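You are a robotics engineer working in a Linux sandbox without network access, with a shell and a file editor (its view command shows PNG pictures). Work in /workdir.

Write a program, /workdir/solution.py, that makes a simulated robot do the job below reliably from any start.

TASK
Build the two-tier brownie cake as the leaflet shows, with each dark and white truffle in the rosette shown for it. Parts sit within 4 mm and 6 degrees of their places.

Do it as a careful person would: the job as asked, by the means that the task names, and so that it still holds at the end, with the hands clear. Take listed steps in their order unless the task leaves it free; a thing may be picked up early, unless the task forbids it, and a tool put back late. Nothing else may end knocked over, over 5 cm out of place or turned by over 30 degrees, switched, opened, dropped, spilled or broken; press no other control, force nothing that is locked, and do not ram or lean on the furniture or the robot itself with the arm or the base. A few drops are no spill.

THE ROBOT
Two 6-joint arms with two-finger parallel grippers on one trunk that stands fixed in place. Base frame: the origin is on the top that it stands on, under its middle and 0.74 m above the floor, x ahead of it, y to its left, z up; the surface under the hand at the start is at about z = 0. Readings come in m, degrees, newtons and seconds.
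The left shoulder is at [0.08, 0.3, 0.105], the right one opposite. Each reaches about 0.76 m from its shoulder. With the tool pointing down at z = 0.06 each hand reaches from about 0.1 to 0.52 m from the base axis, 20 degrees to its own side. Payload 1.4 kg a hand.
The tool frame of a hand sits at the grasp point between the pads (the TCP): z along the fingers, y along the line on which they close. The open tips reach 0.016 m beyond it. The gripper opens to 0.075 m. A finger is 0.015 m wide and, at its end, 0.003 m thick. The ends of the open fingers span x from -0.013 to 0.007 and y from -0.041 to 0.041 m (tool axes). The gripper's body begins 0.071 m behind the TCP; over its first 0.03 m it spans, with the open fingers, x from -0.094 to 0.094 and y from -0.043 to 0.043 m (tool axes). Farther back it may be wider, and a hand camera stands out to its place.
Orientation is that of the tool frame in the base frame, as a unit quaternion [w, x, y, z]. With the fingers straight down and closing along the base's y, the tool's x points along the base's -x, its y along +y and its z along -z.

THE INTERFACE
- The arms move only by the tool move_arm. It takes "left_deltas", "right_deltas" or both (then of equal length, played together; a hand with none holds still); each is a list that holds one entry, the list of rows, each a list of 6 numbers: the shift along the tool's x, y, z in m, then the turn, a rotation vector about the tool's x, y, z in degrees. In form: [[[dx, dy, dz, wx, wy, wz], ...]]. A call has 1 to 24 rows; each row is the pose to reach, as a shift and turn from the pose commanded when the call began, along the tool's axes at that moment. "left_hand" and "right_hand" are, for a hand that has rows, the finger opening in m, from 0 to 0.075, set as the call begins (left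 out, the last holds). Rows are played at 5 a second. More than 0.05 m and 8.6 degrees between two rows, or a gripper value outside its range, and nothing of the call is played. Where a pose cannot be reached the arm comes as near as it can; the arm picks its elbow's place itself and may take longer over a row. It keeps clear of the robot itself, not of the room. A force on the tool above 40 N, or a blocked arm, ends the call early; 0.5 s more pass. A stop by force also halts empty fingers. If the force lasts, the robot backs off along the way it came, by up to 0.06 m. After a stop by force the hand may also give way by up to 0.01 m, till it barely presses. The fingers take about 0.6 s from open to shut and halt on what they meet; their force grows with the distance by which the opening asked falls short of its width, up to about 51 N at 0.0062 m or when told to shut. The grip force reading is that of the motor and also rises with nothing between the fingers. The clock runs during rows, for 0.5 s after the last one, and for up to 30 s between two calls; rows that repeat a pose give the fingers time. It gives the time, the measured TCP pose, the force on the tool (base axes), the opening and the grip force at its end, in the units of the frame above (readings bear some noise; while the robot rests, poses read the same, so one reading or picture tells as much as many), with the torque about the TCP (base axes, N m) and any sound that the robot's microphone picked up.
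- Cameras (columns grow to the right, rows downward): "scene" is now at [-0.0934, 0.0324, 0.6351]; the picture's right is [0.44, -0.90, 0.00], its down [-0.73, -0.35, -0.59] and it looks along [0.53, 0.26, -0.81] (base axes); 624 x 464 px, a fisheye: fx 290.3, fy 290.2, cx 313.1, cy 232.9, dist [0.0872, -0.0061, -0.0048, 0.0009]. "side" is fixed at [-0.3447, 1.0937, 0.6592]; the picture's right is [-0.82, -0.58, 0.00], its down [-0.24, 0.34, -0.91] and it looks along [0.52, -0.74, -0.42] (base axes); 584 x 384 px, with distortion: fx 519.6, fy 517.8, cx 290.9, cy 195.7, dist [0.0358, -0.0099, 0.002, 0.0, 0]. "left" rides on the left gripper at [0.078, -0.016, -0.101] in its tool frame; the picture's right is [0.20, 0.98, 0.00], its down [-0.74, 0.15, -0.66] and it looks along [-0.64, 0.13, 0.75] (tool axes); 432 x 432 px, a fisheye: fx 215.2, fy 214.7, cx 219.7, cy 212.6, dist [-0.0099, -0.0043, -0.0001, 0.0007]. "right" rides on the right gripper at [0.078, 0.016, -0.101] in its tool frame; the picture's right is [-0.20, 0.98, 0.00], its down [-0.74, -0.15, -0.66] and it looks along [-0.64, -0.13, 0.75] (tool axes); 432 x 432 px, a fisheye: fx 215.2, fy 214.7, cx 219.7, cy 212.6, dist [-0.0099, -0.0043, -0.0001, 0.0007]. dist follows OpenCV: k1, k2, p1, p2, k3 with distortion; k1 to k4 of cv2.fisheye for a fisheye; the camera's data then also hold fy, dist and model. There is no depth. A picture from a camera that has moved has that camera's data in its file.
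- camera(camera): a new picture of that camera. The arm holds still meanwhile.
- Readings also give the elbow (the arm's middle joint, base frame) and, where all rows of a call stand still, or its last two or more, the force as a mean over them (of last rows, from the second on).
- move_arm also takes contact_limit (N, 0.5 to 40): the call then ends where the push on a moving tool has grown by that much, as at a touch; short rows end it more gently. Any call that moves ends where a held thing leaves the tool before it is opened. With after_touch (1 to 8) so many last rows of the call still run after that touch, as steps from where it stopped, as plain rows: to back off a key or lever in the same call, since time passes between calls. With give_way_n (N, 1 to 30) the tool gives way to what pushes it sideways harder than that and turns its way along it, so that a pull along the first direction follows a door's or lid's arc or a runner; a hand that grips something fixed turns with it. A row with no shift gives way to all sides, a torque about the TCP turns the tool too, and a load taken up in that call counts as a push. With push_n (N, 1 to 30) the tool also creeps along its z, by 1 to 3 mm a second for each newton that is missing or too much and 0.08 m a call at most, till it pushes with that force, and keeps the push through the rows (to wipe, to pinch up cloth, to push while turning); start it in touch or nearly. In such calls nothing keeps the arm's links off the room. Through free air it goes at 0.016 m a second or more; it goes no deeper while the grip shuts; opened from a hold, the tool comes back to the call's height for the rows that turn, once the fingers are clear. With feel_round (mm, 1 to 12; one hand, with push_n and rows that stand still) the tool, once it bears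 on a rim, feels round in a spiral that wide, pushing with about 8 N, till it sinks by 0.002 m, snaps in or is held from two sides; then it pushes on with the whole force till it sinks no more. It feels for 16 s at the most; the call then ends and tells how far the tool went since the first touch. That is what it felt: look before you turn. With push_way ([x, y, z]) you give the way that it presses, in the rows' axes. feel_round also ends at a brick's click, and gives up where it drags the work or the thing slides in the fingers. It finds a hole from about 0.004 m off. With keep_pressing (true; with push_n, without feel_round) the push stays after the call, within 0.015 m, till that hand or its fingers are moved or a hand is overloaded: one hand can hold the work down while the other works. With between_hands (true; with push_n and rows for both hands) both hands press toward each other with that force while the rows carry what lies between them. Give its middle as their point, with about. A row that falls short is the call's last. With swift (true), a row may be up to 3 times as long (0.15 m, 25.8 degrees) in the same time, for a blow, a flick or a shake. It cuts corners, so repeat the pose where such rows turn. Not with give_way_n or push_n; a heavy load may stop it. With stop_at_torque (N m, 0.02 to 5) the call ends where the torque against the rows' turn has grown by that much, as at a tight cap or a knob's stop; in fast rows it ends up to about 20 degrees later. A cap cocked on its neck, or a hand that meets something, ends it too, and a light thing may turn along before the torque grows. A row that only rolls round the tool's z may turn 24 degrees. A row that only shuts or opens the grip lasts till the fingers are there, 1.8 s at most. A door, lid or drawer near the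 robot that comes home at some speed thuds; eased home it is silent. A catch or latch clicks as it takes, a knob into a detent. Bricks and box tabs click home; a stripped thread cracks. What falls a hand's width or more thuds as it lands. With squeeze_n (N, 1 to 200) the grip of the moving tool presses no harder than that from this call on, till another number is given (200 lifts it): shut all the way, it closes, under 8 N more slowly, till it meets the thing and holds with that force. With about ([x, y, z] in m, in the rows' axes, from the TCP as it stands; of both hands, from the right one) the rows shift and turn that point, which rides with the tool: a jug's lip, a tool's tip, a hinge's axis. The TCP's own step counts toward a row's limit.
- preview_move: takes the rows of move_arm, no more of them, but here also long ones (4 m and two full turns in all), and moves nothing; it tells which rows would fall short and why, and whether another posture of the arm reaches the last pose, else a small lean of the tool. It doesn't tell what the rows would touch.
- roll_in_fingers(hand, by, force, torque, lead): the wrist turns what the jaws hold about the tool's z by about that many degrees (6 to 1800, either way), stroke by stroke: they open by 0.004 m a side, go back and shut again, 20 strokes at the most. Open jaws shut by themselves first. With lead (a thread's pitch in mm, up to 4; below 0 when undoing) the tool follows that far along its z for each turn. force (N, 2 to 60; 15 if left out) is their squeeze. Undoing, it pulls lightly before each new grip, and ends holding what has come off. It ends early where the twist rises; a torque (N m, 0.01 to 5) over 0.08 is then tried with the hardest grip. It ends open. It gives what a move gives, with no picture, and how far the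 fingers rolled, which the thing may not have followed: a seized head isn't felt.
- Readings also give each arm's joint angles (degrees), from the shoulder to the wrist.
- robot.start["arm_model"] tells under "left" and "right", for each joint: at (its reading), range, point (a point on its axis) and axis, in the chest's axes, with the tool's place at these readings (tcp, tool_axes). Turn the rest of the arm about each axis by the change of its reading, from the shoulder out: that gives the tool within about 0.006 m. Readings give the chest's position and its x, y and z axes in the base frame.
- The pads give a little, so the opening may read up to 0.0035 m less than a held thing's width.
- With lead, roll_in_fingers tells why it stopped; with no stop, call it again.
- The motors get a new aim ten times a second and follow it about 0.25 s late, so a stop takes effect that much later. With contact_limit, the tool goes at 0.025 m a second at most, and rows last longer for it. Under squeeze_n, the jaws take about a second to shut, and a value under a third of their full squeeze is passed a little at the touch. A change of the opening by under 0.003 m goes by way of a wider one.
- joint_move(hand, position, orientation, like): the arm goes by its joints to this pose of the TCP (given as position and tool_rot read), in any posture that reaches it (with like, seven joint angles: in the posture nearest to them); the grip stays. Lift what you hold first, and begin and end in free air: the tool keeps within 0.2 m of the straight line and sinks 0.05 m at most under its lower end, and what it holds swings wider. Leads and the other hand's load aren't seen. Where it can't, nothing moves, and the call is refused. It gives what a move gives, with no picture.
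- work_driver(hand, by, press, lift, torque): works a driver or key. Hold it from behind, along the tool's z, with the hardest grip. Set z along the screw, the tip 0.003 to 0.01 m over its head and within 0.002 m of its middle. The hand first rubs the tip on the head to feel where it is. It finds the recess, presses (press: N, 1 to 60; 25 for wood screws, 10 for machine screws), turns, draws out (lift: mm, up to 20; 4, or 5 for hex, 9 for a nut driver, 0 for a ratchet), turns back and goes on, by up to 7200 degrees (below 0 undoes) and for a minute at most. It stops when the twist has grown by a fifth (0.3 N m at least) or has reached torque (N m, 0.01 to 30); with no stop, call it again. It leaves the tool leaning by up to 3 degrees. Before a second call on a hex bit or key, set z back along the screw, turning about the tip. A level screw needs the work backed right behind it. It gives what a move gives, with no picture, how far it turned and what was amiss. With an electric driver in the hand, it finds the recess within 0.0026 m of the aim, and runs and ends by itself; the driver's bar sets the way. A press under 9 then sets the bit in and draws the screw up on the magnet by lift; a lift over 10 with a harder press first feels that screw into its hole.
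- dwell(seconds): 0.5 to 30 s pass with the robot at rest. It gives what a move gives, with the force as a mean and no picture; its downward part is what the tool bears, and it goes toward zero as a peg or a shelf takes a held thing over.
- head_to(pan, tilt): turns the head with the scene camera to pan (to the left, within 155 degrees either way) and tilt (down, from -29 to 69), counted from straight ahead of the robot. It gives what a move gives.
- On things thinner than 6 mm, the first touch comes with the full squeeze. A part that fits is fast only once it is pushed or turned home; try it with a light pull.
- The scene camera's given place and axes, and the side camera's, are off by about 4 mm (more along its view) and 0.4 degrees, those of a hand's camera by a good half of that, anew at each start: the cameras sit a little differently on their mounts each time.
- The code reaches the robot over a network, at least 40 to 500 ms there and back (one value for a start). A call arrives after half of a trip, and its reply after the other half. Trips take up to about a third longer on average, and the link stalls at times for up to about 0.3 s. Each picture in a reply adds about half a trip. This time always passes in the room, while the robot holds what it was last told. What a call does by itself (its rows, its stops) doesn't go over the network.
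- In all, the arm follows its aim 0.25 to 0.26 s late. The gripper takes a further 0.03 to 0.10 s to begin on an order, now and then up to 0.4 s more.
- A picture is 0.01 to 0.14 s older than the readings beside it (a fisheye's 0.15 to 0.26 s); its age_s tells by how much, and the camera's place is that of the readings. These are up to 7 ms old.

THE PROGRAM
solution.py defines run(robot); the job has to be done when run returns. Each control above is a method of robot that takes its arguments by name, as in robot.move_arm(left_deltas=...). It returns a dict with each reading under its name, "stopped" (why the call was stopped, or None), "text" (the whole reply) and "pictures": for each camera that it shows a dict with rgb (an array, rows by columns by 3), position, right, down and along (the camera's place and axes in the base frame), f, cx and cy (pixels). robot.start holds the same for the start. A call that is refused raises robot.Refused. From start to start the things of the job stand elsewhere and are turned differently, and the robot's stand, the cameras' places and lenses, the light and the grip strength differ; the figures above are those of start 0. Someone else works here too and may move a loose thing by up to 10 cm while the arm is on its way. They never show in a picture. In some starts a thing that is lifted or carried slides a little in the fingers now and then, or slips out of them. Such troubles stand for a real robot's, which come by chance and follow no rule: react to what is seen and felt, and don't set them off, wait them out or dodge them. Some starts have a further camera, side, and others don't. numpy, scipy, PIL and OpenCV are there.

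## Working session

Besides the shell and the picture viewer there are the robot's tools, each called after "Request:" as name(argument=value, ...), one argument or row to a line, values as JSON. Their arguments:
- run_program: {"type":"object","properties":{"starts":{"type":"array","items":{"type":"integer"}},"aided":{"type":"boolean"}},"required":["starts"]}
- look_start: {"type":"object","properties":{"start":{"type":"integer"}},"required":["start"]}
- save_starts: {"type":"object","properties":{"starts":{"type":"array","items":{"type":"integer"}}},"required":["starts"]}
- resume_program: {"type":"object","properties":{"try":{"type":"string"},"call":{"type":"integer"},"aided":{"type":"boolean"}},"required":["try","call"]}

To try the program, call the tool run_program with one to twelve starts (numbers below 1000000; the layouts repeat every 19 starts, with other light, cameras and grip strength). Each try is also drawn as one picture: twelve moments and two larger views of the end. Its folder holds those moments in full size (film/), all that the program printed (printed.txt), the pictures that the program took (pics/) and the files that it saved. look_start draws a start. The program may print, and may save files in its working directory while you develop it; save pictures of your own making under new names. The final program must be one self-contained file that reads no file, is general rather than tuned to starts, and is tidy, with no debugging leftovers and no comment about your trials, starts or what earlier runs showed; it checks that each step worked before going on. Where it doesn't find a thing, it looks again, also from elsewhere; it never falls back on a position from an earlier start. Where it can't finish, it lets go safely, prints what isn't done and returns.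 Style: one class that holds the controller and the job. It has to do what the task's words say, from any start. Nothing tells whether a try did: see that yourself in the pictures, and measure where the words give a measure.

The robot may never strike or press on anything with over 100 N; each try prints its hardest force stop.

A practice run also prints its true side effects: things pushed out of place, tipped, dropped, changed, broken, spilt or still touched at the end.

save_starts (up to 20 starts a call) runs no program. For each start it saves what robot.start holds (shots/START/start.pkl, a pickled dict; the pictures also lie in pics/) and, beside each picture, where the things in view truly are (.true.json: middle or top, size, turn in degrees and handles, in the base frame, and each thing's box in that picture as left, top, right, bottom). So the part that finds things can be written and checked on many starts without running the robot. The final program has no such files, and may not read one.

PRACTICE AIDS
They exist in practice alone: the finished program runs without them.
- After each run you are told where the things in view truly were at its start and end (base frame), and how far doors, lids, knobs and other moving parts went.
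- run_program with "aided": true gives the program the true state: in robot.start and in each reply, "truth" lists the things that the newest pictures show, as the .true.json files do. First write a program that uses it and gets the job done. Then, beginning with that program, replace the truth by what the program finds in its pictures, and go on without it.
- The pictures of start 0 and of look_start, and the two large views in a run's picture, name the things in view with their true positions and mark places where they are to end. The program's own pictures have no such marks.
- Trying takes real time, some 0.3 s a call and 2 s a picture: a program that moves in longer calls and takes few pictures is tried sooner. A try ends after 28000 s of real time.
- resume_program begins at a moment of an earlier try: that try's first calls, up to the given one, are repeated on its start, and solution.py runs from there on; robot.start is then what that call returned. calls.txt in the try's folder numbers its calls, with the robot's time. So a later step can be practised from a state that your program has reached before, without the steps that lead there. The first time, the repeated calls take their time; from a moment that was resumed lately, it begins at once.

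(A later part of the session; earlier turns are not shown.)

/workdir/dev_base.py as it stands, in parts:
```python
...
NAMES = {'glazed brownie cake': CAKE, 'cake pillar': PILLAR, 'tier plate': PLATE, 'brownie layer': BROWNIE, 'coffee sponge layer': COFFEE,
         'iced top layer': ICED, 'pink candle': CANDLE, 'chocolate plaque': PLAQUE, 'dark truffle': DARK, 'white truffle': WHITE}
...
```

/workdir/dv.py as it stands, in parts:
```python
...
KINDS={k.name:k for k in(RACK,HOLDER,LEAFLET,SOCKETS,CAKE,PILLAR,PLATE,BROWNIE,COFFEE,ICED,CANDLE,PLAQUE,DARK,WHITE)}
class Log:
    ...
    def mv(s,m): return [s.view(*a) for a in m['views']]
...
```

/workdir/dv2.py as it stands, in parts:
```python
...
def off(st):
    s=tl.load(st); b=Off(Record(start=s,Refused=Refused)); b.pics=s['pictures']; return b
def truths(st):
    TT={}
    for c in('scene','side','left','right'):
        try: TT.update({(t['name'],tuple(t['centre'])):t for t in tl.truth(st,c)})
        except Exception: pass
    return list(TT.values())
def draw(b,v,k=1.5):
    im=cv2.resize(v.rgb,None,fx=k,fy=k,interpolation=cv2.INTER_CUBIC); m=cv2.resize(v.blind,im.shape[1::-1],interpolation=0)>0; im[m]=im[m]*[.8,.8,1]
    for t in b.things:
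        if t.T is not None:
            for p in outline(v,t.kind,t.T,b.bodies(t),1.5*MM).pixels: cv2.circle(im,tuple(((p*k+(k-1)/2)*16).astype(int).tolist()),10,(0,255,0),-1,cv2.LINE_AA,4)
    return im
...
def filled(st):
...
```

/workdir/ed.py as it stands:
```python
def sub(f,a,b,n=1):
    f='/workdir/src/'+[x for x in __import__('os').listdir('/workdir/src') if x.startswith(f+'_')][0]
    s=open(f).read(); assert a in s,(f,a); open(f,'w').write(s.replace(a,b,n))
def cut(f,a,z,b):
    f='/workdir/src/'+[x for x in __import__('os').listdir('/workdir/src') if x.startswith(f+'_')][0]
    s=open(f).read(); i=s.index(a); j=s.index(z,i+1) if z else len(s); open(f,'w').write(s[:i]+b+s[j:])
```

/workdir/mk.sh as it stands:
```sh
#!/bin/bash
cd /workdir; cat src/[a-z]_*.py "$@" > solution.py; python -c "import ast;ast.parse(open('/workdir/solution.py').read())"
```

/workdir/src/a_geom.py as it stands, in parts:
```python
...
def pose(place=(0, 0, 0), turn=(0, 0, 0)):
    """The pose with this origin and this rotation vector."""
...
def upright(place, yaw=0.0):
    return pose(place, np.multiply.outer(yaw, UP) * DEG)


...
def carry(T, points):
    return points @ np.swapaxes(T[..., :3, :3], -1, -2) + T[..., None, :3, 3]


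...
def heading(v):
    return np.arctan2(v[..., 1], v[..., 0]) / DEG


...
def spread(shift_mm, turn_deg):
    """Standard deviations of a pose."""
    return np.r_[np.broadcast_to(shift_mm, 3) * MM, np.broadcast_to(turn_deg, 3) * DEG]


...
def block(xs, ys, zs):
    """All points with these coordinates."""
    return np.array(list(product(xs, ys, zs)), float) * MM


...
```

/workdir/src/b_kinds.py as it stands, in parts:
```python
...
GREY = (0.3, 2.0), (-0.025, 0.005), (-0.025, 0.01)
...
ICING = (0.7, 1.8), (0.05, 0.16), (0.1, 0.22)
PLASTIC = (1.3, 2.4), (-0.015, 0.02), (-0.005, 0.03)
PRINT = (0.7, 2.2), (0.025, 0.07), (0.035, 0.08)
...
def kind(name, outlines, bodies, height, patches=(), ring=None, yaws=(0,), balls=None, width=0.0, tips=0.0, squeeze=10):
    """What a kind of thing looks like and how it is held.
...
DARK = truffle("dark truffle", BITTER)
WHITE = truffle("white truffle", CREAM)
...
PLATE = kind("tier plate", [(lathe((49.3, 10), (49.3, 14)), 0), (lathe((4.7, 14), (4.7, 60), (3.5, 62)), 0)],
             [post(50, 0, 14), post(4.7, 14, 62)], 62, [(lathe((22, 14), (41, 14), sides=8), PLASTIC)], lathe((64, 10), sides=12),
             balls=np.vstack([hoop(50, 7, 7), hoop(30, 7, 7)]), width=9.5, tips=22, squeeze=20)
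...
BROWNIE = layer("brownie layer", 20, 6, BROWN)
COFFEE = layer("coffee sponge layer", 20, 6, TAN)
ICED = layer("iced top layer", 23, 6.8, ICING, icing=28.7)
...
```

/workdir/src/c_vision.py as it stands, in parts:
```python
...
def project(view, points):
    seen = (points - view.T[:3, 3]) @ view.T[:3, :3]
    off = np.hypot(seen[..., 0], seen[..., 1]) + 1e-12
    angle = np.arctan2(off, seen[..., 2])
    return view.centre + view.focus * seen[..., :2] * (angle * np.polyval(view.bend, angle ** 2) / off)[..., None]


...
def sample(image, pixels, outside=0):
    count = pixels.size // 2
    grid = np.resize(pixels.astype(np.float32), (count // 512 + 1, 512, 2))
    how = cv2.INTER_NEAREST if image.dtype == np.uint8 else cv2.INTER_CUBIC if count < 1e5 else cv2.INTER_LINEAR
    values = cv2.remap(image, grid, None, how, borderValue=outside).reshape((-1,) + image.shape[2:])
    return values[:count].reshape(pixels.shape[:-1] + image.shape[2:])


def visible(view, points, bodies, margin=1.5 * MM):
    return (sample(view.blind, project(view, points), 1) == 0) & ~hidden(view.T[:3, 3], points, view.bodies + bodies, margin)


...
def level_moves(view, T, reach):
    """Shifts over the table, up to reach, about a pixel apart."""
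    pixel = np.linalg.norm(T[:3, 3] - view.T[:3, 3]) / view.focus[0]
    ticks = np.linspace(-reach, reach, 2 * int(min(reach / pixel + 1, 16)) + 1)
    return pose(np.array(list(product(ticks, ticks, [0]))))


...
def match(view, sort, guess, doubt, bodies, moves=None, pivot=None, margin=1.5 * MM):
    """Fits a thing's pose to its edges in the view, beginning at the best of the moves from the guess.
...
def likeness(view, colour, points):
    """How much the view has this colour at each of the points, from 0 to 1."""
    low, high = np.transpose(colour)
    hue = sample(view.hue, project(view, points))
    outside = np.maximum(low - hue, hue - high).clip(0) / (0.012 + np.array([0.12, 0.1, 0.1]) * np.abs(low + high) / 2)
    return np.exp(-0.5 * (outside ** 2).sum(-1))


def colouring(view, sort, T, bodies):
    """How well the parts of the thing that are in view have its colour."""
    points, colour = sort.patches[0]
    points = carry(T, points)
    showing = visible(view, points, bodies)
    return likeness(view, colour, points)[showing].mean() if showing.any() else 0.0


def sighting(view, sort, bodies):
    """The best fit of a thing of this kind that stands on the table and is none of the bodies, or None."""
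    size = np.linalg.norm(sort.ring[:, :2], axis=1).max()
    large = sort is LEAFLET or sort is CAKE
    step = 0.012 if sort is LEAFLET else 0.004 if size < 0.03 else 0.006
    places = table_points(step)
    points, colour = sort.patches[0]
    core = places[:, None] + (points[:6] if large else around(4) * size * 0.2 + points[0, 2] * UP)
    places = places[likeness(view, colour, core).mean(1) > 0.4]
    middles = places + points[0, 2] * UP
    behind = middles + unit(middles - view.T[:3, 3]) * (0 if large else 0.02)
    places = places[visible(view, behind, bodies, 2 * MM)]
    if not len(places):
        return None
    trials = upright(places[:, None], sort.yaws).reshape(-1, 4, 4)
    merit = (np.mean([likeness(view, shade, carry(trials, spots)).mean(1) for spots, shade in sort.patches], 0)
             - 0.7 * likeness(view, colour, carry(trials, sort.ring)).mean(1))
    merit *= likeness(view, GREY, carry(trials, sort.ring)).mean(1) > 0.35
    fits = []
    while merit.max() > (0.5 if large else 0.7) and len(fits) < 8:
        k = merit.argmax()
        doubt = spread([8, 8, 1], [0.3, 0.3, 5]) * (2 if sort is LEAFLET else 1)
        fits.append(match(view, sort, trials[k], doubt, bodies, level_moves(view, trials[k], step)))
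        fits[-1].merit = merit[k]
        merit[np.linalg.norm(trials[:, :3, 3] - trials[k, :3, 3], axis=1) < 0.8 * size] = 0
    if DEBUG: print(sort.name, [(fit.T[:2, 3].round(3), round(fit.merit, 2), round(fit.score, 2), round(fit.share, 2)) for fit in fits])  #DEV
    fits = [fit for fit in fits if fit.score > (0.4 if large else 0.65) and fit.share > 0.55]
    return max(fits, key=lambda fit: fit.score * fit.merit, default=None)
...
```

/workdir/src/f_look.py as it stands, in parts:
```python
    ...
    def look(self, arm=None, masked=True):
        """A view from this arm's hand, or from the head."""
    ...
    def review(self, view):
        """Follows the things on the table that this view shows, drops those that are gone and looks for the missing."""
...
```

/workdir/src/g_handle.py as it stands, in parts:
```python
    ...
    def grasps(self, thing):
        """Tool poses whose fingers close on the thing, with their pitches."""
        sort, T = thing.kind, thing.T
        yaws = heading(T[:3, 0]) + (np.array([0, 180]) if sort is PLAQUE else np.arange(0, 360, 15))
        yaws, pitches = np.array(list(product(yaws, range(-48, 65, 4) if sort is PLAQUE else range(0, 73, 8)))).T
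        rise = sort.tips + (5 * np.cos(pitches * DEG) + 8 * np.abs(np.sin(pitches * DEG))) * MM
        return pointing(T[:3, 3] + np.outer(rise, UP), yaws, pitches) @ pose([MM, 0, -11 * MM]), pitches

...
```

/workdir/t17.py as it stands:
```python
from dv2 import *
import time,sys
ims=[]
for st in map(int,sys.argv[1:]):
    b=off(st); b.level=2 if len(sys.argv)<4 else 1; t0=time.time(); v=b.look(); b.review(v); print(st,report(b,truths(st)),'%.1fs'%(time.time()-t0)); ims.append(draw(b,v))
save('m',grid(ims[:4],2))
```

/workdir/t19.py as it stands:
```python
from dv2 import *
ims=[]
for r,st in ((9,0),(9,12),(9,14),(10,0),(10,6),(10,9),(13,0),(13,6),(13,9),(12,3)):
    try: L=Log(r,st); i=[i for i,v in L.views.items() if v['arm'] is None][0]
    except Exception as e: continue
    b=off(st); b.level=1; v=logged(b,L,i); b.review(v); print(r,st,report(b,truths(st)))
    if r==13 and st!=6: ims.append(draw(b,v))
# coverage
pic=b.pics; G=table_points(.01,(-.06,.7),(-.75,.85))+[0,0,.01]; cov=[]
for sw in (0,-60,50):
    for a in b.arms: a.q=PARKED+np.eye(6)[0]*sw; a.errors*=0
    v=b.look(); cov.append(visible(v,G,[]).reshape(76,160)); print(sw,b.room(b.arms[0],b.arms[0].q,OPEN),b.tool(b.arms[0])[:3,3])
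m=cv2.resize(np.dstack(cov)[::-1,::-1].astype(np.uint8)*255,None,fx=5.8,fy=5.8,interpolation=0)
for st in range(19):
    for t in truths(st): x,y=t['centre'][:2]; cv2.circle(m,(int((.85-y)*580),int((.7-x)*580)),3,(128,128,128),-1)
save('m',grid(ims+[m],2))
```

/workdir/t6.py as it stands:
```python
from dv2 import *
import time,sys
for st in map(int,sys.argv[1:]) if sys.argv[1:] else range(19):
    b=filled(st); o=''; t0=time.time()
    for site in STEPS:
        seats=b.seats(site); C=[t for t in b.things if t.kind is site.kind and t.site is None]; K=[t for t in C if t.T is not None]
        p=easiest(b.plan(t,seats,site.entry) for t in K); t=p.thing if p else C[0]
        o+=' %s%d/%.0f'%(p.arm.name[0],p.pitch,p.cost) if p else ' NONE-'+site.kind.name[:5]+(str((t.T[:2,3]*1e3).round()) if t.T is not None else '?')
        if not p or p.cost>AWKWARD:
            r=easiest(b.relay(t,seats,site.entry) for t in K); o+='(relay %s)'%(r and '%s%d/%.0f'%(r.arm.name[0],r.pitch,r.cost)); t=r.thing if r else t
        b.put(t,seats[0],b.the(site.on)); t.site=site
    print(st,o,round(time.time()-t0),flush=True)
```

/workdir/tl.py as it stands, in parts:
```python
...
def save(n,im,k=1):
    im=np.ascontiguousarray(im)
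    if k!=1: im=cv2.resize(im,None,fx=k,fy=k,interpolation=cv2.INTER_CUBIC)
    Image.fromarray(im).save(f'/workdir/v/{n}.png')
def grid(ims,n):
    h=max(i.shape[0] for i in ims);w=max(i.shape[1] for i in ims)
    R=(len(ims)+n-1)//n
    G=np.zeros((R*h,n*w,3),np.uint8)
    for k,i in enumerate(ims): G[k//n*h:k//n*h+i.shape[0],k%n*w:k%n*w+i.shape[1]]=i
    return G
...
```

```bash
cd /workdir && python - <<'EOF'
from ed import *
sub('g','range(0, 73, 8)','range(-32, 73, 8)')
EOF
cat > t22.py <<'EOF'
from dv2 import *
np.set_printoptions(linewidth=200, suppress=True, precision=2)
b=filled(11)
for t in b.things: print(t.kind.name,None if t.T is None else (t.T[:2,3]*1e3).round(),None if t.T is None else heading(t.T[:3,0]).round())
ims=[]
for s in (11,30):
    o=off(s); v=o.look(); o.review(v); ims.append(draw(o,v))
save('m',grid(ims,2))
EOF
python t22.py;  (python t6.py 3 16 > o1.txt 2>&1 & python t6.py 11 15 > o2.txt 2>&1; wait); cat o1.txt o2.txt
```

```text
leaflet [550. 150.] 0.0
cake [334. 135.] -91.0
pillar rack [460. 415.] 0.0
candle holder [ 385. -195.] 0.0
tier plate [328. 347.] 39.0
coffee sponge layer [ 299. -111.] -105.0
iced top layer [509.  84.] 103.0
brownie layer [181. 368.] 112.0
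white truffle [ 428. -357.] -11.0
dark truffle [450. -22.] -156.0
white truffle [ 246. -330.] 98.0
dark truffle [590. -60.] 141.0
white truffle [ 251. -229.] -19.0
dark truffle [ 435. -122.] -21.0
pillar [460. 370.] 0.0
pillar [460. 415.] 0.0
pillar [460. 460.] 0.0
candle [ 385. -195.] 0.0
plaque [ 385. -244.] -90.0
3  l16/2 l16/2 l16/1 r8/3 l16/4 r24/5 r24/4 r-16/7 r8/2 r12/4 l16/3 l32/5 r32/5 r32/4 r40/3 9
16  l16/2 l16/2 l16/1 l8/2 r24/3 r24/3 l-8/5 r24/3 r-8/5 r12/4 l24/2 l24/4 r24/4 r24/3 r32/2 10
11  l16/2 l16/2 l16/1 r16/3 l16/3 l40/7 l32/5 r24/7 NONE-dark [590. -60.](relay None) r20/4 l16/1 l-24/9 l24/3 l16/5 l40/4 23
15  l16/2 l16/2 l16/1 l16/3 l8/2 r16/3 r16/3 l16/3 l40/11(relay r8/2) r32/12(relay r12/3) l16/1 l24/3 l24/4 r32/5 r40/4 14
```

View /workdir/v/m.png

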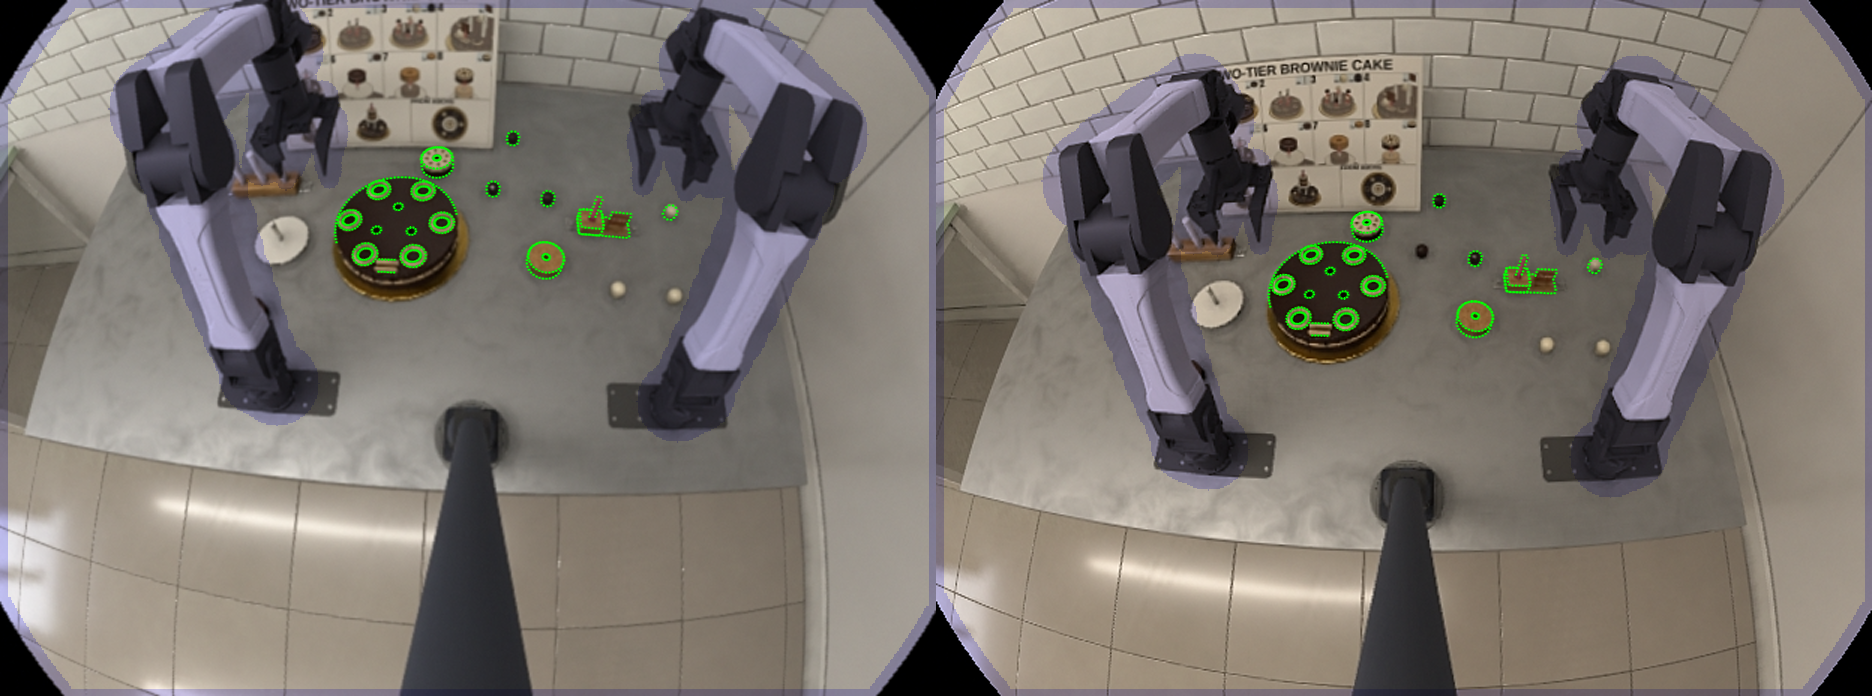

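```bash
cd /workdir && cat > t23.py <<'EOF'
from dv2 import *
import sys
np.set_printoptions(linewidth=200, suppress=True, precision=2)
R={}
for st in range(39):
    b=off(st); v=b.look(); TT=truths(st)
    for t in TT:
        k=NAMES.get(t['name'])
        if k in (WHITE,DARK,PLATE,BROWNIE,COFFEE,ICED):
            T=upright(np.array(t['centre'])*[1,1,0]); 
            if not visible(v,carry(T,k.ring),[]).all(): continue
            G=pose(block(np.arange(-16,17,2),np.arange(-16,17,2),(0,)))@T
            a=likeness(v,k.patches[0][1],carry(G,k.patches[0][0])).mean(1); r=likeness(v,k.patches[0][1],carry(G,k.ring)).mean(1); g=likeness(v,GREY,carry(G,k.ring)).mean(1)
            i=(a-.7*r).argmax(); f=match(v,k,G[i],spread([8,8,1],[.3,.3,5]),[],level_moves(v,G[i],.005))
            h=np.median(sample(v.hue,project(v,carry(f.T,k.patches[0][0]))),0)
            R.setdefault(k.name,[]).append((st,a[i],r[i],g[i],a[i]-.7*r[i],f.score,*h))
for k,r in R.items():
    r=np.array(r); print(k,len(r),'st own ring grey merit score hue'); print(np.percentile(r,[0,5,25,50,95,100],axis=0)[:,1:].round(3))
    print(r[(r[:,4]<.7)|(r[:,5]<.65)|(r[:,3]<.35)][:12])
EOF
python t23.py
```

```text
iced top layer 31 st own ring grey merit score hue
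[[1.   0.   0.58 0.93 0.85 1.21 0.06 0.13]
 [1.   0.   0.6  0.99 0.87 1.22 0.06 0.13]
 [1.   0.   0.8  1.   0.89 1.36 0.07 0.13]
 [1.   0.   0.98 1.   0.9  1.4  0.07 0.13]
 [1.   0.01 1.   1.   0.95 1.52 0.07 0.14]
 [1.   0.09 1.   1.   0.95 1.55 0.08 0.15]]
[]
dark truffle 111 st own ring grey merit score hue
[[0.77 0.   0.79 0.76 1.   0.21 0.05 0.  ]
 [0.91 0.   0.84 0.91 1.   0.23 0.07 0.01]
 [0.99 0.   0.94 0.98 1.   0.26 0.1  0.03]
 [1.   0.   1.   1.   1.   0.28 0.12 0.03]
 [1.   0.03 1.   1.   1.   0.33 0.15 0.06]
 [1.   0.09 1.   1.   1.   0.37 0.2  0.08]]
[]
white truffle 104 st own ring grey merit score hue
[[1.   0.   0.48 0.82 0.56 0.97 0.03 0.09]
 [1.   0.   0.59 0.88 0.57 1.2  0.03 0.09]
 [1.   0.   0.76 0.94 0.66 1.3  0.04 0.09]
 [1.   0.02 0.94 0.99 0.71 1.39 0.04 0.1 ]
 [1.   0.17 1.   1.   0.92 1.55 0.05 0.1 ]
 [1.   0.26 1.   1.   1.   1.6  0.05 0.11]]
[[ 0.    1.    0.08  0.7   0.94  0.61  1.35  0.04  0.09]
 [ 0.    1.    0.    1.    1.    0.6   1.52  0.03  0.09]
 [ 2.    1.    0.02  0.94  0.99  0.64  1.41  0.04  0.11]
 [ 4.    1.    0.    1.    1.    0.57  1.35  0.05  0.1 ]
 [ 6.    1.    0.05  0.83  0.97  0.64  1.36  0.03  0.09]
 [ 8.    1.    0.    1.    1.    0.6   1.49  0.04  0.09]
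 [10.    1.    0.08  0.75  0.94  0.63  1.51  0.04  0.09]
 [11.    1.    0.16  0.74  0.89  0.58  1.24  0.04  0.1 ]
 [11.    1.    0.02  0.94  0.99  0.57  1.41  0.04  0.1 ]
 [13.    1.    0.    1.    1.    0.64  1.5   0.04  0.09]
 [17.    1.    0.04  0.8   0.97  0.61  1.41  0.03  0.09]
 [19.    1.    0.    1.    1.    0.6   1.53  0.04  0.09]]
coffee sponge layer 27 st own ring grey merit score hue
[[1.   0.   0.55 1.   0.95 0.84 0.28 0.3 ]
 [1.   0.   0.7  1.   0.97 0.86 0.28 0.3 ]
 [1.   0.   0.93 1.   0.98 0.91 0.29 0.31]
 [1.   0.   1.   1.   0.99 0.96 0.29 0.31]
 [1.   0.   1.   1.   1.   1.04 0.3  0.33]
 [1.   0.   1.   1.   1.   1.06 0.3  0.33]]
[]
tier plate 4 st own ring grey merit score hue
[[ 0.99  0.52  1.    0.53  0.96  1.8  -0.    0.01]
 [ 0.99  0.52  1.    0.54  0.96  1.8  -0.    0.01]
 [ 1.    0.52  1.    0.55  0.96  1.82  0.    0.01]
 [ 1.    0.57  1.    0.6   0.97  1.93  0.01  0.02]
 [ 1.    0.66  1.    0.63  0.98  2.08  0.01  0.02]
 [ 1.    0.67  1.    0.63  0.98  2.09  0.01  0.02]]
[[ 2.    1.    0.67  1.    0.53  0.98  2.09  0.    0.02]
 [ 9.    0.99  0.51  1.    0.63  0.96  1.8  -0.    0.01]
 [21.    1.    0.63  1.    0.56  0.98  2.03  0.01  0.02]
 [28.    1.    0.52  1.    0.63  0.97  1.83  0.01  0.02]]
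brownie layer 10 st own ring grey merit score hue
[[0.7  0.   0.67 0.7  0.65 0.35 0.18 0.08]
 [0.74 0.   0.69 0.74 0.68 0.35 0.19 0.08]
 [0.93 0.   0.74 0.93 0.78 0.37 0.25 0.1 ]
 [1.   0.   0.83 1.   0.94 0.38 0.26 0.1 ]
 [1.   0.   0.98 1.   0.98 0.44 0.28 0.12]
 [1.   0.   0.98 1.   0.98 0.45 0.28 0.12]]
[[ 8.    0.79  0.    0.71  0.79  0.65  0.41  0.2   0.08]
 [27.    0.7   0.    0.67  0.7   0.72  0.41  0.19  0.08]]
```

```bash
cd /workdir && python - <<'EOF'
from ed import *
sub('b','PLASTIC = (1.3, 2.4)','PLASTIC = (1.5, 2.4)')
sub('c','(0.5 if large else 0.7)','(0.72 if size < 0.03 else 0.5)')
sub('c','(0.4 if large else 0.65)','(0.4 if large else 0.5 if sort is WHITE else 0.62)')
EOF
cat > t24.py <<'EOF'
from dv2 import *
np.set_printoptions(linewidth=200, suppress=True, precision=2)
for st in (39,41,44,47):
    L=Log(16,st); R={}
    for m in L.matches:
        i=m['views'][0][0]
        if L.views[i]['arm'] and m['score']>.7 and m['share']>.6 and m['T'][2,3]<.01 and m['kind']!='cake':
            v=L.mv(m)[0]; k=KINDS[m['kind']]; R.setdefault(k.name,[]).append((colouring(v,k,m['T'],m['bodies']),np.median(sample(v.hue,project(v,carry(m['T'],k.patches[0][0])))[:,0])))
    print(st,' | '.join('%s %d c%.2f b%.2f-%.2f'%(k[:6],len(r),np.min(r,0)[0],np.min(r,0)[1],np.max(r,0)[1]) for k,r in R.items()))
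EOF
python t24.py; python t17.py $(seq 0 38) 2>&1 | grep -c BAD;  python t17.py $(seq 0 38) 2>&1 | grep -o " -[a-z]\+\|BAD[^ ]*" | sort | uniq -c; python t19.py | head -10
```

```text
39 browni 9 c1.00 b0.28-0.40 | white  10 c0.89 b1.29-1.35 | pillar 16 c1.00 b0.64-0.84 | dark t 24 c0.52 b0.24-0.27 | iced t 4 c1.00 b1.07-1.46 | coffee 6 c1.00 b0.94-0.97 | candle 8 c0.98 b0.54-0.85 | tier p 6 c0.55 b1.51-1.52
41 browni 4 c1.00 b0.21-0.21 | pillar 12 c1.00 b0.64-0.85 | dark t 16 c0.64 b0.21-0.27 | white  16 c1.00 b0.98-1.47 | iced t 4 c0.96 b1.43-1.55
44 pillar 20 c1.00 b0.64-1.01 | tier p 8 c0.96 b1.62-1.69 | browni 6 c1.00 b0.21-0.39 | white  24 c0.98 b0.87-1.46 | dark t 20 c0.86 b0.12-0.24 | coffee 4 c1.00 b0.85-0.88 | iced t 4 c0.95 b1.09-1.27 | candle 8 c1.00 b0.65-0.74
47 white  22 c0.99 b0.77-1.37 | dark t 28 c0.61 b0.22-0.28 | iced t 8 c0.94 b1.05-1.33 | pillar 18 c1.00 b0.86-0.97 | browni 10 c1.00 b0.22-0.39 | coffee 10 c1.00 b0.59-0.80 | candle 44 c0.95 b0.49-0.89 | tier p 6 c0.77 b1.38-1.40
0
     25  -brown
      2  -cake
      1  -candl
      9  -coffe
      5  -dark
      2  -iced
      8  -leafl
     25  -pilla
     20  -tier
      5  -white
9 0  7 -pilla -tier  10 10 6 7 9 9 8 9 9 - - - 9 9
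9 12  9 13 11 12 8 11 12 9 12 12 13 12 12 12 13 13
9 14  3 -pilla -tier  5 8 6 4 5 4 5 5 7 - - - 6 6
10 0  7 -pilla -tier  10 10 6 9 9 8 8 8 9 - - - 9 9
10 6  8 6 6 5 7 7 6 6 7 6 8 7 7 8 6 6
10 9  4 6 -coffe -iced  4 4 6 9 6 7 7 4 4 4 7 6
13 0  7 -pilla 8 10 10 6 9 9 8 8 10 9 - - - 10 8
13 6  8 6 7 6 8 8 8 6 7 7 8 7 7 7 7 7
13 9  3 5 -coffe -iced  4 4 6 3 5 8 5 3 3 3 7 6
12 3  6 6 7 4 6 4 4 3 4 4 5 6 6 6 3 4
```

```bash
cd /workdir && ./mk.sh dev_base.py
```

```text
(no output)
```

Request:
run_program(
  starts=[40,43,49,53,54,55,57,60],
  aided=true,
)

```text
start 40: the program ran to its end; ended at 1009 s after 531 calls; force stops 0; side effects: pc top is still touched; picture: runs/017_start40/film.png
truly, at the start (base frame, m): glazed brownie cake middle [0.286, 0.344, 0.031], turned -115.0 degrees; cake pillar middle [0.46, 0.66, 0.052], turned -90.0 degrees; cake pillar middle [0.46, 0.615, 0.052], turned -90.0 degrees; cake pillar middle [0.46, 0.57, 0.052], turned -90.0 degrees; tier plate middle [0.084, 0.583, 0.031], turned 173.0 degrees; brownie layer middle [0.313, 0.76, 0.01], turned -20.0 degrees; coffee sponge layer middle [0.602, 0.067, 0.01], turned 82.0 degrees; iced top layer middle [0.249, 0.123, 0.013], turned -53.0 degrees; pink candle middle [0.385, 0.005, 0.039], turned -90.0 degrees; chocolate plaque middle [0.385, -0.044, 0.022], turned -90.0 degrees; dark truffle middle [0.507, 0.335, 0.011], turned -69.0 degrees; white truffle middle [0.314, -0.077, 0.011], turned 115.0 degrees; dark truffle middle [0.482, 0.155, 0.011], turned -109.0 degrees; white truffle middle [0.287, -0.021, 0.011], turned -3.0 degrees; dark truffle middle [0.107, 0.055, 0.011], turned 28.0 degrees; white truffle middle [0.369, 0.149, 0.011], turned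 151.0 degrees
truly, at the end (base frame, m): glazed brownie cake middle [0.286, 0.344, 0.031], turned -115.0 degrees; cake pillar middle [0.26, 0.325, 0.064], turned -145.0 degrees; cake pillar middle [0.284, 0.377, 0.064], turned -130.0 degrees; cake pillar middle [0.317, 0.33, 0.063], turned -144.0 degrees; tier plate middle [0.287, 0.343, 0.133], turned 125.0 degrees; brownie layer middle [0.286, 0.343, 0.126], turned -73.0 degrees; coffee sponge layer middle [0.286, 0.343, 0.146], turned 115.0 degrees; iced top layer middle [0.287, 0.343, 0.169], turned 11.0 degrees; pink candle middle [0.286, 0.343, 0.199], turned -40.0 degrees; chocolate plaque middle [0.206, 0.379, 0.07], turned -115.0 degrees; dark truffle middle [0.21, 0.336, 0.063], turned -94.0 degrees; white truffle middle [0.242, 0.405, 0.063], turned 167.0 degrees; dark truffle middle [0.318, 0.412, 0.063], turned -74.0 degrees; white truffle middle [0.362, 0.35, 0.063], turned 66.0 degrees; dark truffle middle [0.33, 0.282, 0.063], turned 93.0 degrees; white truffle middle [0.254, 0.275, 0.063], turned 138.0 degrees
1[531 1009s] cpu 44 troubles 1

start 43: the program ran to its end; ended at 1119 s after 550 calls; force stops 0; side effects: none; picture: runs/017_start43/film.png
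truly, at the start (base frame, m): glazed brownie cake middle [0.31, 0.2, 0.031], turned -176.0 degrees; cake pillar middle [0.46, 0.56, 0.052], turned -90.0 degrees; cake pillar middle [0.46, 0.515, 0.052], turned -90.0 degrees; cake pillar middle [0.46, 0.47, 0.052], turned -90.0 degrees; tier plate middle [0.145, 0.435, 0.031], turned -154.0 degrees; brownie layer middle [0.599, 0.577, 0.01], turned 6.0 degrees; coffee sponge layer middle [0.569, -0.04, 0.01], turned 76.0 degrees; iced top layer middle [0.534, -0.17, 0.013], turned 37.0 degrees; pink candle middle [0.385, -0.095, 0.039], turned -90.0 degrees; chocolate plaque middle [0.385, -0.144, 0.022], turned -90.0 degrees; dark truffle middle [0.479, 0.087, 0.011], turned -22.0 degrees; white truffle middle [0.12, -0.041, 0.011], turned 27.0 degrees; dark truffle middle [0.304, -0.054, 0.011], turned -111.0 degrees; white truffle middle [0.106, 0.007, 0.011], turned -119.0 degrees; dark truffle middle [0.456, -0.065, 0.011], turned 38.0 degrees; white truffle middle [0.488, 0.241, 0.011], turned -150.0 degrees
truly, at the end (base frame, m): glazed brownie cake middle [0.31, 0.2, 0.031], turned -176.0 degrees; cake pillar middle [0.28, 0.215, 0.064], turned -147.0 degrees; cake pillar middle [0.337, 0.219, 0.064], turned -175.0 degrees; cake pillar middle [0.312, 0.167, 0.064], turned -175.0 degrees; tier plate middle [0.31, 0.2, 0.133], turned -176.0 degrees; brownie layer middle [0.309, 0.2, 0.126], turned -50.0 degrees; coffee sponge layer middle [0.31, 0.199, 0.146], turned 118.0 degrees; iced top layer middle [0.31, 0.199, 0.169], turned 81.0 degrees; pink candle middle [0.311, 0.199, 0.199], turned -71.0 degrees; chocolate plaque middle [0.301, 0.287, 0.07], turned -176.0 degrees; dark truffle middle [0.385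, 0.206, 0.063], turned 12.0 degrees; white truffle middle [0.352, 0.137, 0.063], turned 89.0 degrees; dark truffle middle [0.277, 0.133, 0.063], turned -120.0 degrees; white truffle middle [0.234, 0.194, 0.063], turned -26.0 degrees; dark truffle middle [0.268, 0.262, 0.063], turned 66.0 degrees; white truffle middle [0.342, 0.268, 0.063], turned -103.0 degrees
1[550 1119s] cpu 39 troubles 9

start 49: the program ran to its end; ended at 994 s after 508 calls; force stops 0; side effects: none; picture: runs/017_start49/film.png
truly, at the start (base frame, m): glazed brownie cake middle [0.334, 0.135, 0.031], turned -91.0 degrees; cake pillar middle [0.46, 0.46, 0.052], turned -90.0 degrees; cake pillar middle [0.46, 0.415, 0.052], turned -90.0 degrees; cake pillar middle [0.46, 0.37, 0.052], turned -90.0 degrees; tier plate middle [0.328, 0.347, 0.031], turned 39.0 degrees; brownie layer middle [0.181, 0.368, 0.01], turned 112.0 degrees; coffee sponge layer middle [0.299, -0.111, 0.01], turned -105.0 degrees; iced top layer middle [0.509, 0.084, 0.013], turned 103.0 degrees; pink candle middle [0.385, -0.195, 0.039], turned -90.0 degrees; chocolate plaque middle [0.385, -0.244, 0.022], turned -90.0 degrees; dark truffle middle [0.45, -0.022, 0.011], turned -156.0 degrees; white truffle middle [0.428, -0.357, 0.011], turned -11.0 degrees; dark truffle middle [0.59, -0.06, 0.011], turned 141.0 degrees; white truffle middle [0.246, -0.33, 0.011], turned 98.0 degrees; dark truffle middle [0.435, -0.122, 0.011], turned -21.0 degrees; white truffle middle [0.251, -0.229, 0.011], turned -19.0 degrees
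truly, at the end (base frame, m): glazed brownie cake middle [0.334, 0.135, 0.031], turned -91.0 degrees; cake pillar middle [0.367, 0.135, 0.064], turned 177.0 degrees; cake pillar middle [0.318, 0.164, 0.064], turned 178.0 degrees; cake pillar middle [0.317, 0.107, 0.064], turned -136.0 degrees; tier plate middle [0.334, 0.135, 0.133], turned 28.0 degrees; brownie layer middle [0.334, 0.136, 0.126], turned -99.0 degrees; coffee sponge layer middle [0.333, 0.135, 0.146], turned -79.0 degrees; iced top layer middle [0.335, 0.136, 0.169], turned 132.0 degrees; pink candle middle [0.335, 0.135, 0.199], turned -60.0 degrees; chocolate plaque middle [0.247, 0.135, 0.07], turned -92.0 degrees; dark truffle middle [0.4, 0.095, 0.063], turned -128.0 degrees; white truffle middle [0.333, 0.059, 0.063], turned 73.0 degrees; dark truffle middle [0.268, 0.1, 0.063], turned 165.0 degrees; white truffle middle [0.27, 0.175, 0.063], turned 63.0 degrees; dark truffle middle [0.337, 0.211, 0.063], turned -8.0 degrees; white truffle middle [0.402, 0.172, 0.063], turned 30.0 degrees
1[508 994s] cpu 32 troubles 0

start 53: the program ran to its end; ended at 1021 s after 547 calls; force stops 0; side effects: none; picture: runs/017_start53/film.png
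truly, at the start (base frame, m): glazed brownie cake middle [0.276, 0.156, 0.031], turned 93.0 degrees; cake pillar middle [0.46, 0.46, 0.052], turned -90.0 degrees; cake pillar middle [0.46, 0.415, 0.052], turned -90.0 degrees; cake pillar middle [0.46, 0.37, 0.052], turned -90.0 degrees; tier plate middle [0.284, 0.372, 0.031], turned -13.0 degrees; brownie layer middle [0.345, 0.541, 0.01], turned 10.0 degrees; coffee sponge layer middle [0.158, -0.18, 0.01], turned -2.0 degrees; iced top layer middle [0.548, -0.263, 0.013], turned -162.0 degrees; pink candle middle [0.385, -0.195, 0.039], turned -90.0 degrees; chocolate plaque middle [0.385, -0.244, 0.022], turned -90.0 degrees; dark truffle middle [0.215, -0.023, 0.011], turned -132.0 degrees; white truffle middle [0.287, -0.061, 0.011], turned -115.0 degrees; dark truffle middle [0.446, -0.182, 0.011], turned -9.0 degrees; white truffle middle [0.262, -0.116, 0.011], turned -175.0 degrees; dark truffle middle [0.403, -0.076, 0.011], turned 129.0 degrees; white truffle middle [0.434, -0.022, 0.011], turned -19.0 degrees
truly, at the end (base frame, m): glazed brownie cake middle [0.276, 0.156, 0.031], turned 93.0 degrees; cake pillar middle [0.244, 0.154, 0.064], turned 168.0 degrees; cake pillar middle [0.294, 0.128, 0.064], turned 168.0 degrees; cake pillar middle [0.292, 0.185, 0.064], turned -132.0 degrees; tier plate middle [0.276, 0.156, 0.133], turned -27.0 degrees; brownie layer middle [0.275, 0.157, 0.126], turned -63.0 degrees; coffee sponge layer middle [0.275, 0.157, 0.146], turned 61.0 degrees; iced top layer middle [0.275, 0.156, 0.169], turned -111.0 degrees; pink candle middle [0.275, 0.156, 0.199], turned -44.0 degrees; chocolate plaque middle [0.363, 0.16, 0.07], turned 93.0 degrees; dark truffle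 middle [0.208, 0.192, 0.063], turned -115.0 degrees; white truffle middle [0.273, 0.232, 0.063], turned -98.0 degrees; dark truffle middle [0.34, 0.197, 0.063], turned 68.0 degrees; white truffle middle [0.212, 0.115, 0.063], turned -144.0 degrees; dark truffle middle [0.281, 0.08, 0.063], turned 160.0 degrees; white truffle middle [0.343, 0.122, 0.063], turned -6.0 degrees
While clearing away: no clear way for the right arm
While clearing away: no clear way for the right arm
While clearing away: no clear way for the right arm
Not done: candle
1[547 1021s] cpu 58 troubles 10

start 54: the program ran to its end; ended at 1075 s after 476 calls; force stops 0; side effects: none; picture: runs/017_start54/film.png
truly, at the start (base frame, m): glazed brownie cake middle [0.299, 0.051, 0.031], turned -90.0 degrees; cake pillar middle [0.46, 0.36, 0.052], turned -90.0 degrees; cake pillar middle [0.46, 0.315, 0.052], turned -90.0 degrees; cake pillar middle [0.46, 0.27, 0.052], turned -90.0 degrees; tier plate middle [0.282, 0.318, 0.031], turned 11.0 degrees; brownie layer middle [0.229, 0.482, 0.01], turned 6.0 degrees; coffee sponge layer middle [0.532, -0.311, 0.01], turned -95.0 degrees; iced top layer middle [0.312, -0.156, 0.013], turned 73.0 degrees; pink candle middle [0.385, -0.295, 0.039], turned -90.0 degrees; chocolate plaque middle [0.385, -0.344, 0.022], turned -90.0 degrees; dark truffle middle [0.386, -0.153, 0.011], turned 76.0 degrees; white truffle middle [0.312, -0.486, 0.011], turned 81.0 degrees; dark truffle middle [0.057, -0.115, 0.011], turned 10.0 degrees; white truffle middle [0.13, -0.059, 0.011], turned 70.0 degrees; dark truffle middle [0.185, -0.275, 0.011], turned -58.0 degrees; white truffle middle [0.44, -0.123, 0.011], turned 167.0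 degrees
truly, at the end (base frame, m): glazed brownie cake middle [0.299, 0.051, 0.031], turned -90.0 degrees; cake pillar middle [0.332, 0.051, 0.064], turned 165.0 degrees; cake pillar middle [0.282, 0.023, 0.064], turned -134.0 degrees; cake pillar middle [0.282, 0.08, 0.064], turned -77.0 degrees; tier plate middle [0.299, 0.051, 0.133], turned -90.0 degrees; brownie layer middle [0.298, 0.052, 0.126], turned -86.0 degrees; coffee sponge layer middle [0.298, 0.051, 0.146], turned -41.0 degrees; iced top layer middle [0.299, 0.051, 0.169], turned 103.0 degrees; pink candle middle [0.3, 0.051, 0.199], turned -29.0 degrees; chocolate plaque middle [0.211, 0.047, 0.07], turned -90.0 degrees; dark truffle middle [0.365, 0.013, 0.063], turned 106.0 degrees; white truffle middle [0.364, 0.089, 0.063], turned -158.0 degrees; dark truffle middle [0.298, 0.127, 0.063], turned 13.0 degrees; white truffle middle [0.299, -0.024, 0.063], turned 83.0 degrees; dark truffle middle [0.233, 0.013, 0.063], turned 137.0 degrees; white truffle middle [0.233, 0.089, 0.063], turned -179.0 degrees
1[476 1075s] cpu 38 troubles 2

start 55: the program ran to its end; ended at 925 s after 489 calls; force stops 0; side effects: none; picture: runs/017_start55/film.png
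truly, at the start (base frame, m): glazed brownie cake middle [0.354, 0.107, 0.031], turned 102.0 degrees; cake pillar middle [0.46, 0.46, 0.052], turned -90.0 degrees; cake pillar middle [0.46, 0.415, 0.052], turned -90.0 degrees; cake pillar middle [0.46, 0.37, 0.052], turned -90.0 degrees; tier plate middle [0.233, 0.344, 0.031], turned 35.0 degrees; brownie layer middle [0.351, 0.519, 0.01], turned 72.0 degrees; coffee sponge layer middle [0.169, -0.135, 0.01], turned 141.0 degrees; iced top layer middle [0.295, -0.115, 0.013], turned -26.0 degrees; pink candle middle [0.385, -0.195, 0.039], turned -90.0 degrees; chocolate plaque middle [0.385, -0.244, 0.022], turned -90.0 degrees; dark truffle middle [0.42, -0.088, 0.011], turned -15.0 degrees; white truffle middle [0.304, -0.282, 0.011], turned 153.0 degrees; dark truffle middle [0.46, -0.152, 0.011], turned -128.0 degrees; white truffle middle [0.501, -0.087, 0.011], turned -73.0 degrees; dark truffle middle [0.175, 0.021, 0.011], turned 152.0 degrees; white truffle middle [0.49, -0.275, 0.011], turned -129.0 degrees
truly, at the end (base frame, m): glazed brownie cake middle [0.354, 0.108, 0.031], turned 102.0 degrees; cake pillar middle [0.364, 0.139, 0.064], turned -139.0 degrees; cake pillar middle [0.376, 0.083, 0.064], turned 177.0 degrees; cake pillar middle [0.321, 0.101, 0.064], turned 177.0 degrees; tier plate middle [0.353, 0.108, 0.133], turned -19.0 degrees; brownie layer middle [0.353, 0.108, 0.126], turned 7.0 degrees; coffee sponge layer middle [0.353, 0.108, 0.146], turned -178.0 degrees; iced top layer middle [0.353, 0.107, 0.169], turned -2.0 degrees; pink candle middle [0.354, 0.107, 0.199], turned -48.0 degrees; chocolate plaque middle [0.438, 0.127, 0.07], turned 101.0 degrees; dark truffle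 middle [0.369, 0.033, 0.063], turned 12.0 degrees; white truffle middle [0.297, 0.057, 0.063], turned -151.0 degrees; dark truffle middle [0.411, 0.158, 0.063], turned -142.0 degrees; white truffle middle [0.338, 0.182, 0.063], turned -63.0 degrees; dark truffle middle [0.281, 0.132, 0.063], turned 179.0 degrees; white truffle middle [0.426, 0.085, 0.063], turned -105.0 degrees
1[489 925s] cpu 36 troubles 0

start 57: the program ran to its end; ended at 1041 s after 503 calls; force stops 0; side effects: none; picture: runs/017_start57/film.png
truly, at the start (base frame, m): glazed brownie cake middle [0.278, 0.141, 0.031], turned -98.0 degrees; cake pillar middle [0.46, 0.46, 0.052], turned -90.0 degrees; cake pillar middle [0.46, 0.415, 0.052], turned -90.0 degrees; cake pillar middle [0.46, 0.37, 0.052], turned -90.0 degrees; tier plate middle [0.352, 0.395, 0.031], turned -60.0 degrees; brownie layer middle [0.222, 0.36, 0.01], turned -162.0 degrees; coffee sponge layer middle [0.491, -0.322, 0.01], turned -63.0 degrees; iced top layer middle [0.316, -0.224, 0.013], turned -119.0 degrees; pink candle middle [0.385, -0.195, 0.039], turned -90.0 degrees; chocolate plaque middle [0.385, -0.244, 0.022], turned -90.0 degrees; dark truffle middle [0.323, -0.133, 0.011], turned 53.0 degrees; white truffle middle [0.438, -0.174, 0.011], turned 134.0 degrees; dark truffle middle [0.397, -0.024, 0.011], turned -97.0 degrees; white truffle middle [0.533, -0.089, 0.011], turned -69.0 degrees; dark truffle middle [0.255, -0.026, 0.011], turned -95.0 degrees; white truffle middle [0.108, -0.089, 0.011], turned 138.0 degrees
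truly, at the end (base frame, m): glazed brownie cake middle [0.278, 0.141, 0.031], turned -98.0 degrees; cake pillar middle [0.311, 0.136, 0.064], turned -159.0 degrees; cake pillar middle [0.266, 0.171, 0.064], turned -173.0 degrees; cake pillar middle [0.258, 0.115, 0.064], turned -142.0 degrees; tier plate middle [0.278, 0.141, 0.133], turned -98.0 degrees; brownie layer middle [0.277, 0.141, 0.126], turned 52.0 degrees; coffee sponge layer middle [0.278, 0.14, 0.146], turned 31.0 degrees; iced top layer middle [0.278, 0.14, 0.169], turned -18.0 degrees; pink candle middle [0.279, 0.141, 0.199], turned -38.0 degrees; chocolate plaque middle [0.191, 0.148, 0.07], turned -98.0 degrees; dark truffle middle [0.208, 0.113, 0.063], turned 91.0 degrees; white truffle middle [0.219, 0.189, 0.063], turned 158.0 degrees; dark truffle middle [0.289, 0.215, 0.063], turned -44.0 degrees; white truffle middle [0.35, 0.17, 0.063], turned -14.0 degrees; dark truffle middle [0.337, 0.095, 0.063], turned -73.0 degrees; white truffle middle [0.267, 0.066, 0.063], turned 176.0 degrees
1[503 1041s] cpu 33 troubles 1

start 60: the program ran to its end; ended at 840 s after 377 calls; force stops 1, the hardest at 40 N; side effects: none; picture: runs/017_start60/film.png
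truly, at the start (base frame, m): glazed brownie cake middle [0.343, 0.054, 0.031], turned -90.0 degrees; cake pillar middle [0.46, 0.36, 0.052], turned -90.0 degrees; cake pillar middle [0.46, 0.315, 0.052], turned -90.0 degrees; cake pillar middle [0.46, 0.27, 0.052], turned -90.0 degrees; tier plate middle [0.243, 0.294, 0.031], turned -145.0 degrees; brownie layer middle [0.627, 0.328, 0.01], turned 7.0 degrees; coffee sponge layer middle [0.553, -0.314, 0.01], turned -5.0 degrees; iced top layer middle [0.443, -0.149, 0.013], turned 117.0 degrees; pink candle middle [0.385, -0.295, 0.039], turned -90.0 degrees; chocolate plaque middle [0.385, -0.344, 0.022], turned -90.0 degrees; dark truffle middle [0.507, 0.066, 0.011], turned -177.0 degrees; white truffle middle [0.176, -0.249, 0.011], turned 91.0 degrees; dark truffle middle [0.298, -0.341, 0.011], turned -20.0 degrees; white truffle middle [0.432, -0.247, 0.011], turned 96.0 degrees; dark truffle middle [0.255, -0.38, 0.011], turned 0.0 degrees; white truffle middle [0.189, -0.127, 0.011], turned -83.0 degrees
truly, at the end (base frame, m): glazed brownie cake middle [0.343, 0.054, 0.031], turned -90.0 degrees; cake pillar middle [0.376, 0.055, 0.064], turned 166.0 degrees; cake pillar middle [0.326, 0.026, 0.064], turned -135.0 degrees; cake pillar middle [0.326, 0.083, 0.064], turned -60.0 degrees; tier plate middle [0.343, 0.054, 0.133], turned 150.0 degrees; brownie layer middle [0.627, 0.328, 0.01], turned 7.0 degrees; coffee sponge layer middle [0.553, -0.314, 0.01], turned -5.0 degrees; iced top layer middle [0.443, -0.149, 0.013], turned 117.0 degrees; pink candle middle [0.385, -0.295, 0.039], turned -90.0 degrees; chocolate plaque middle [0.256, 0.051, 0.07], turned -90.0 degrees; dark truffle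 middle [0.408, 0.017, 0.063], turned 169.0 degrees; white truffle middle [0.278, 0.092, 0.063], turned 175.0 degrees; dark truffle middle [0.342, 0.13, 0.063], turned -7.0 degrees; white truffle middle [0.408, 0.093, 0.063], turned 121.0 degrees; dark truffle middle [0.276, 0.015, 0.063], turned 37.0 degrees; white truffle middle [0.343, -0.022, 0.063], turned -38.0 degrees
Not done: brownie layer, coffee sponge layer, iced top layer, candle
1[377 840s] cpu 25 troubles 10
```

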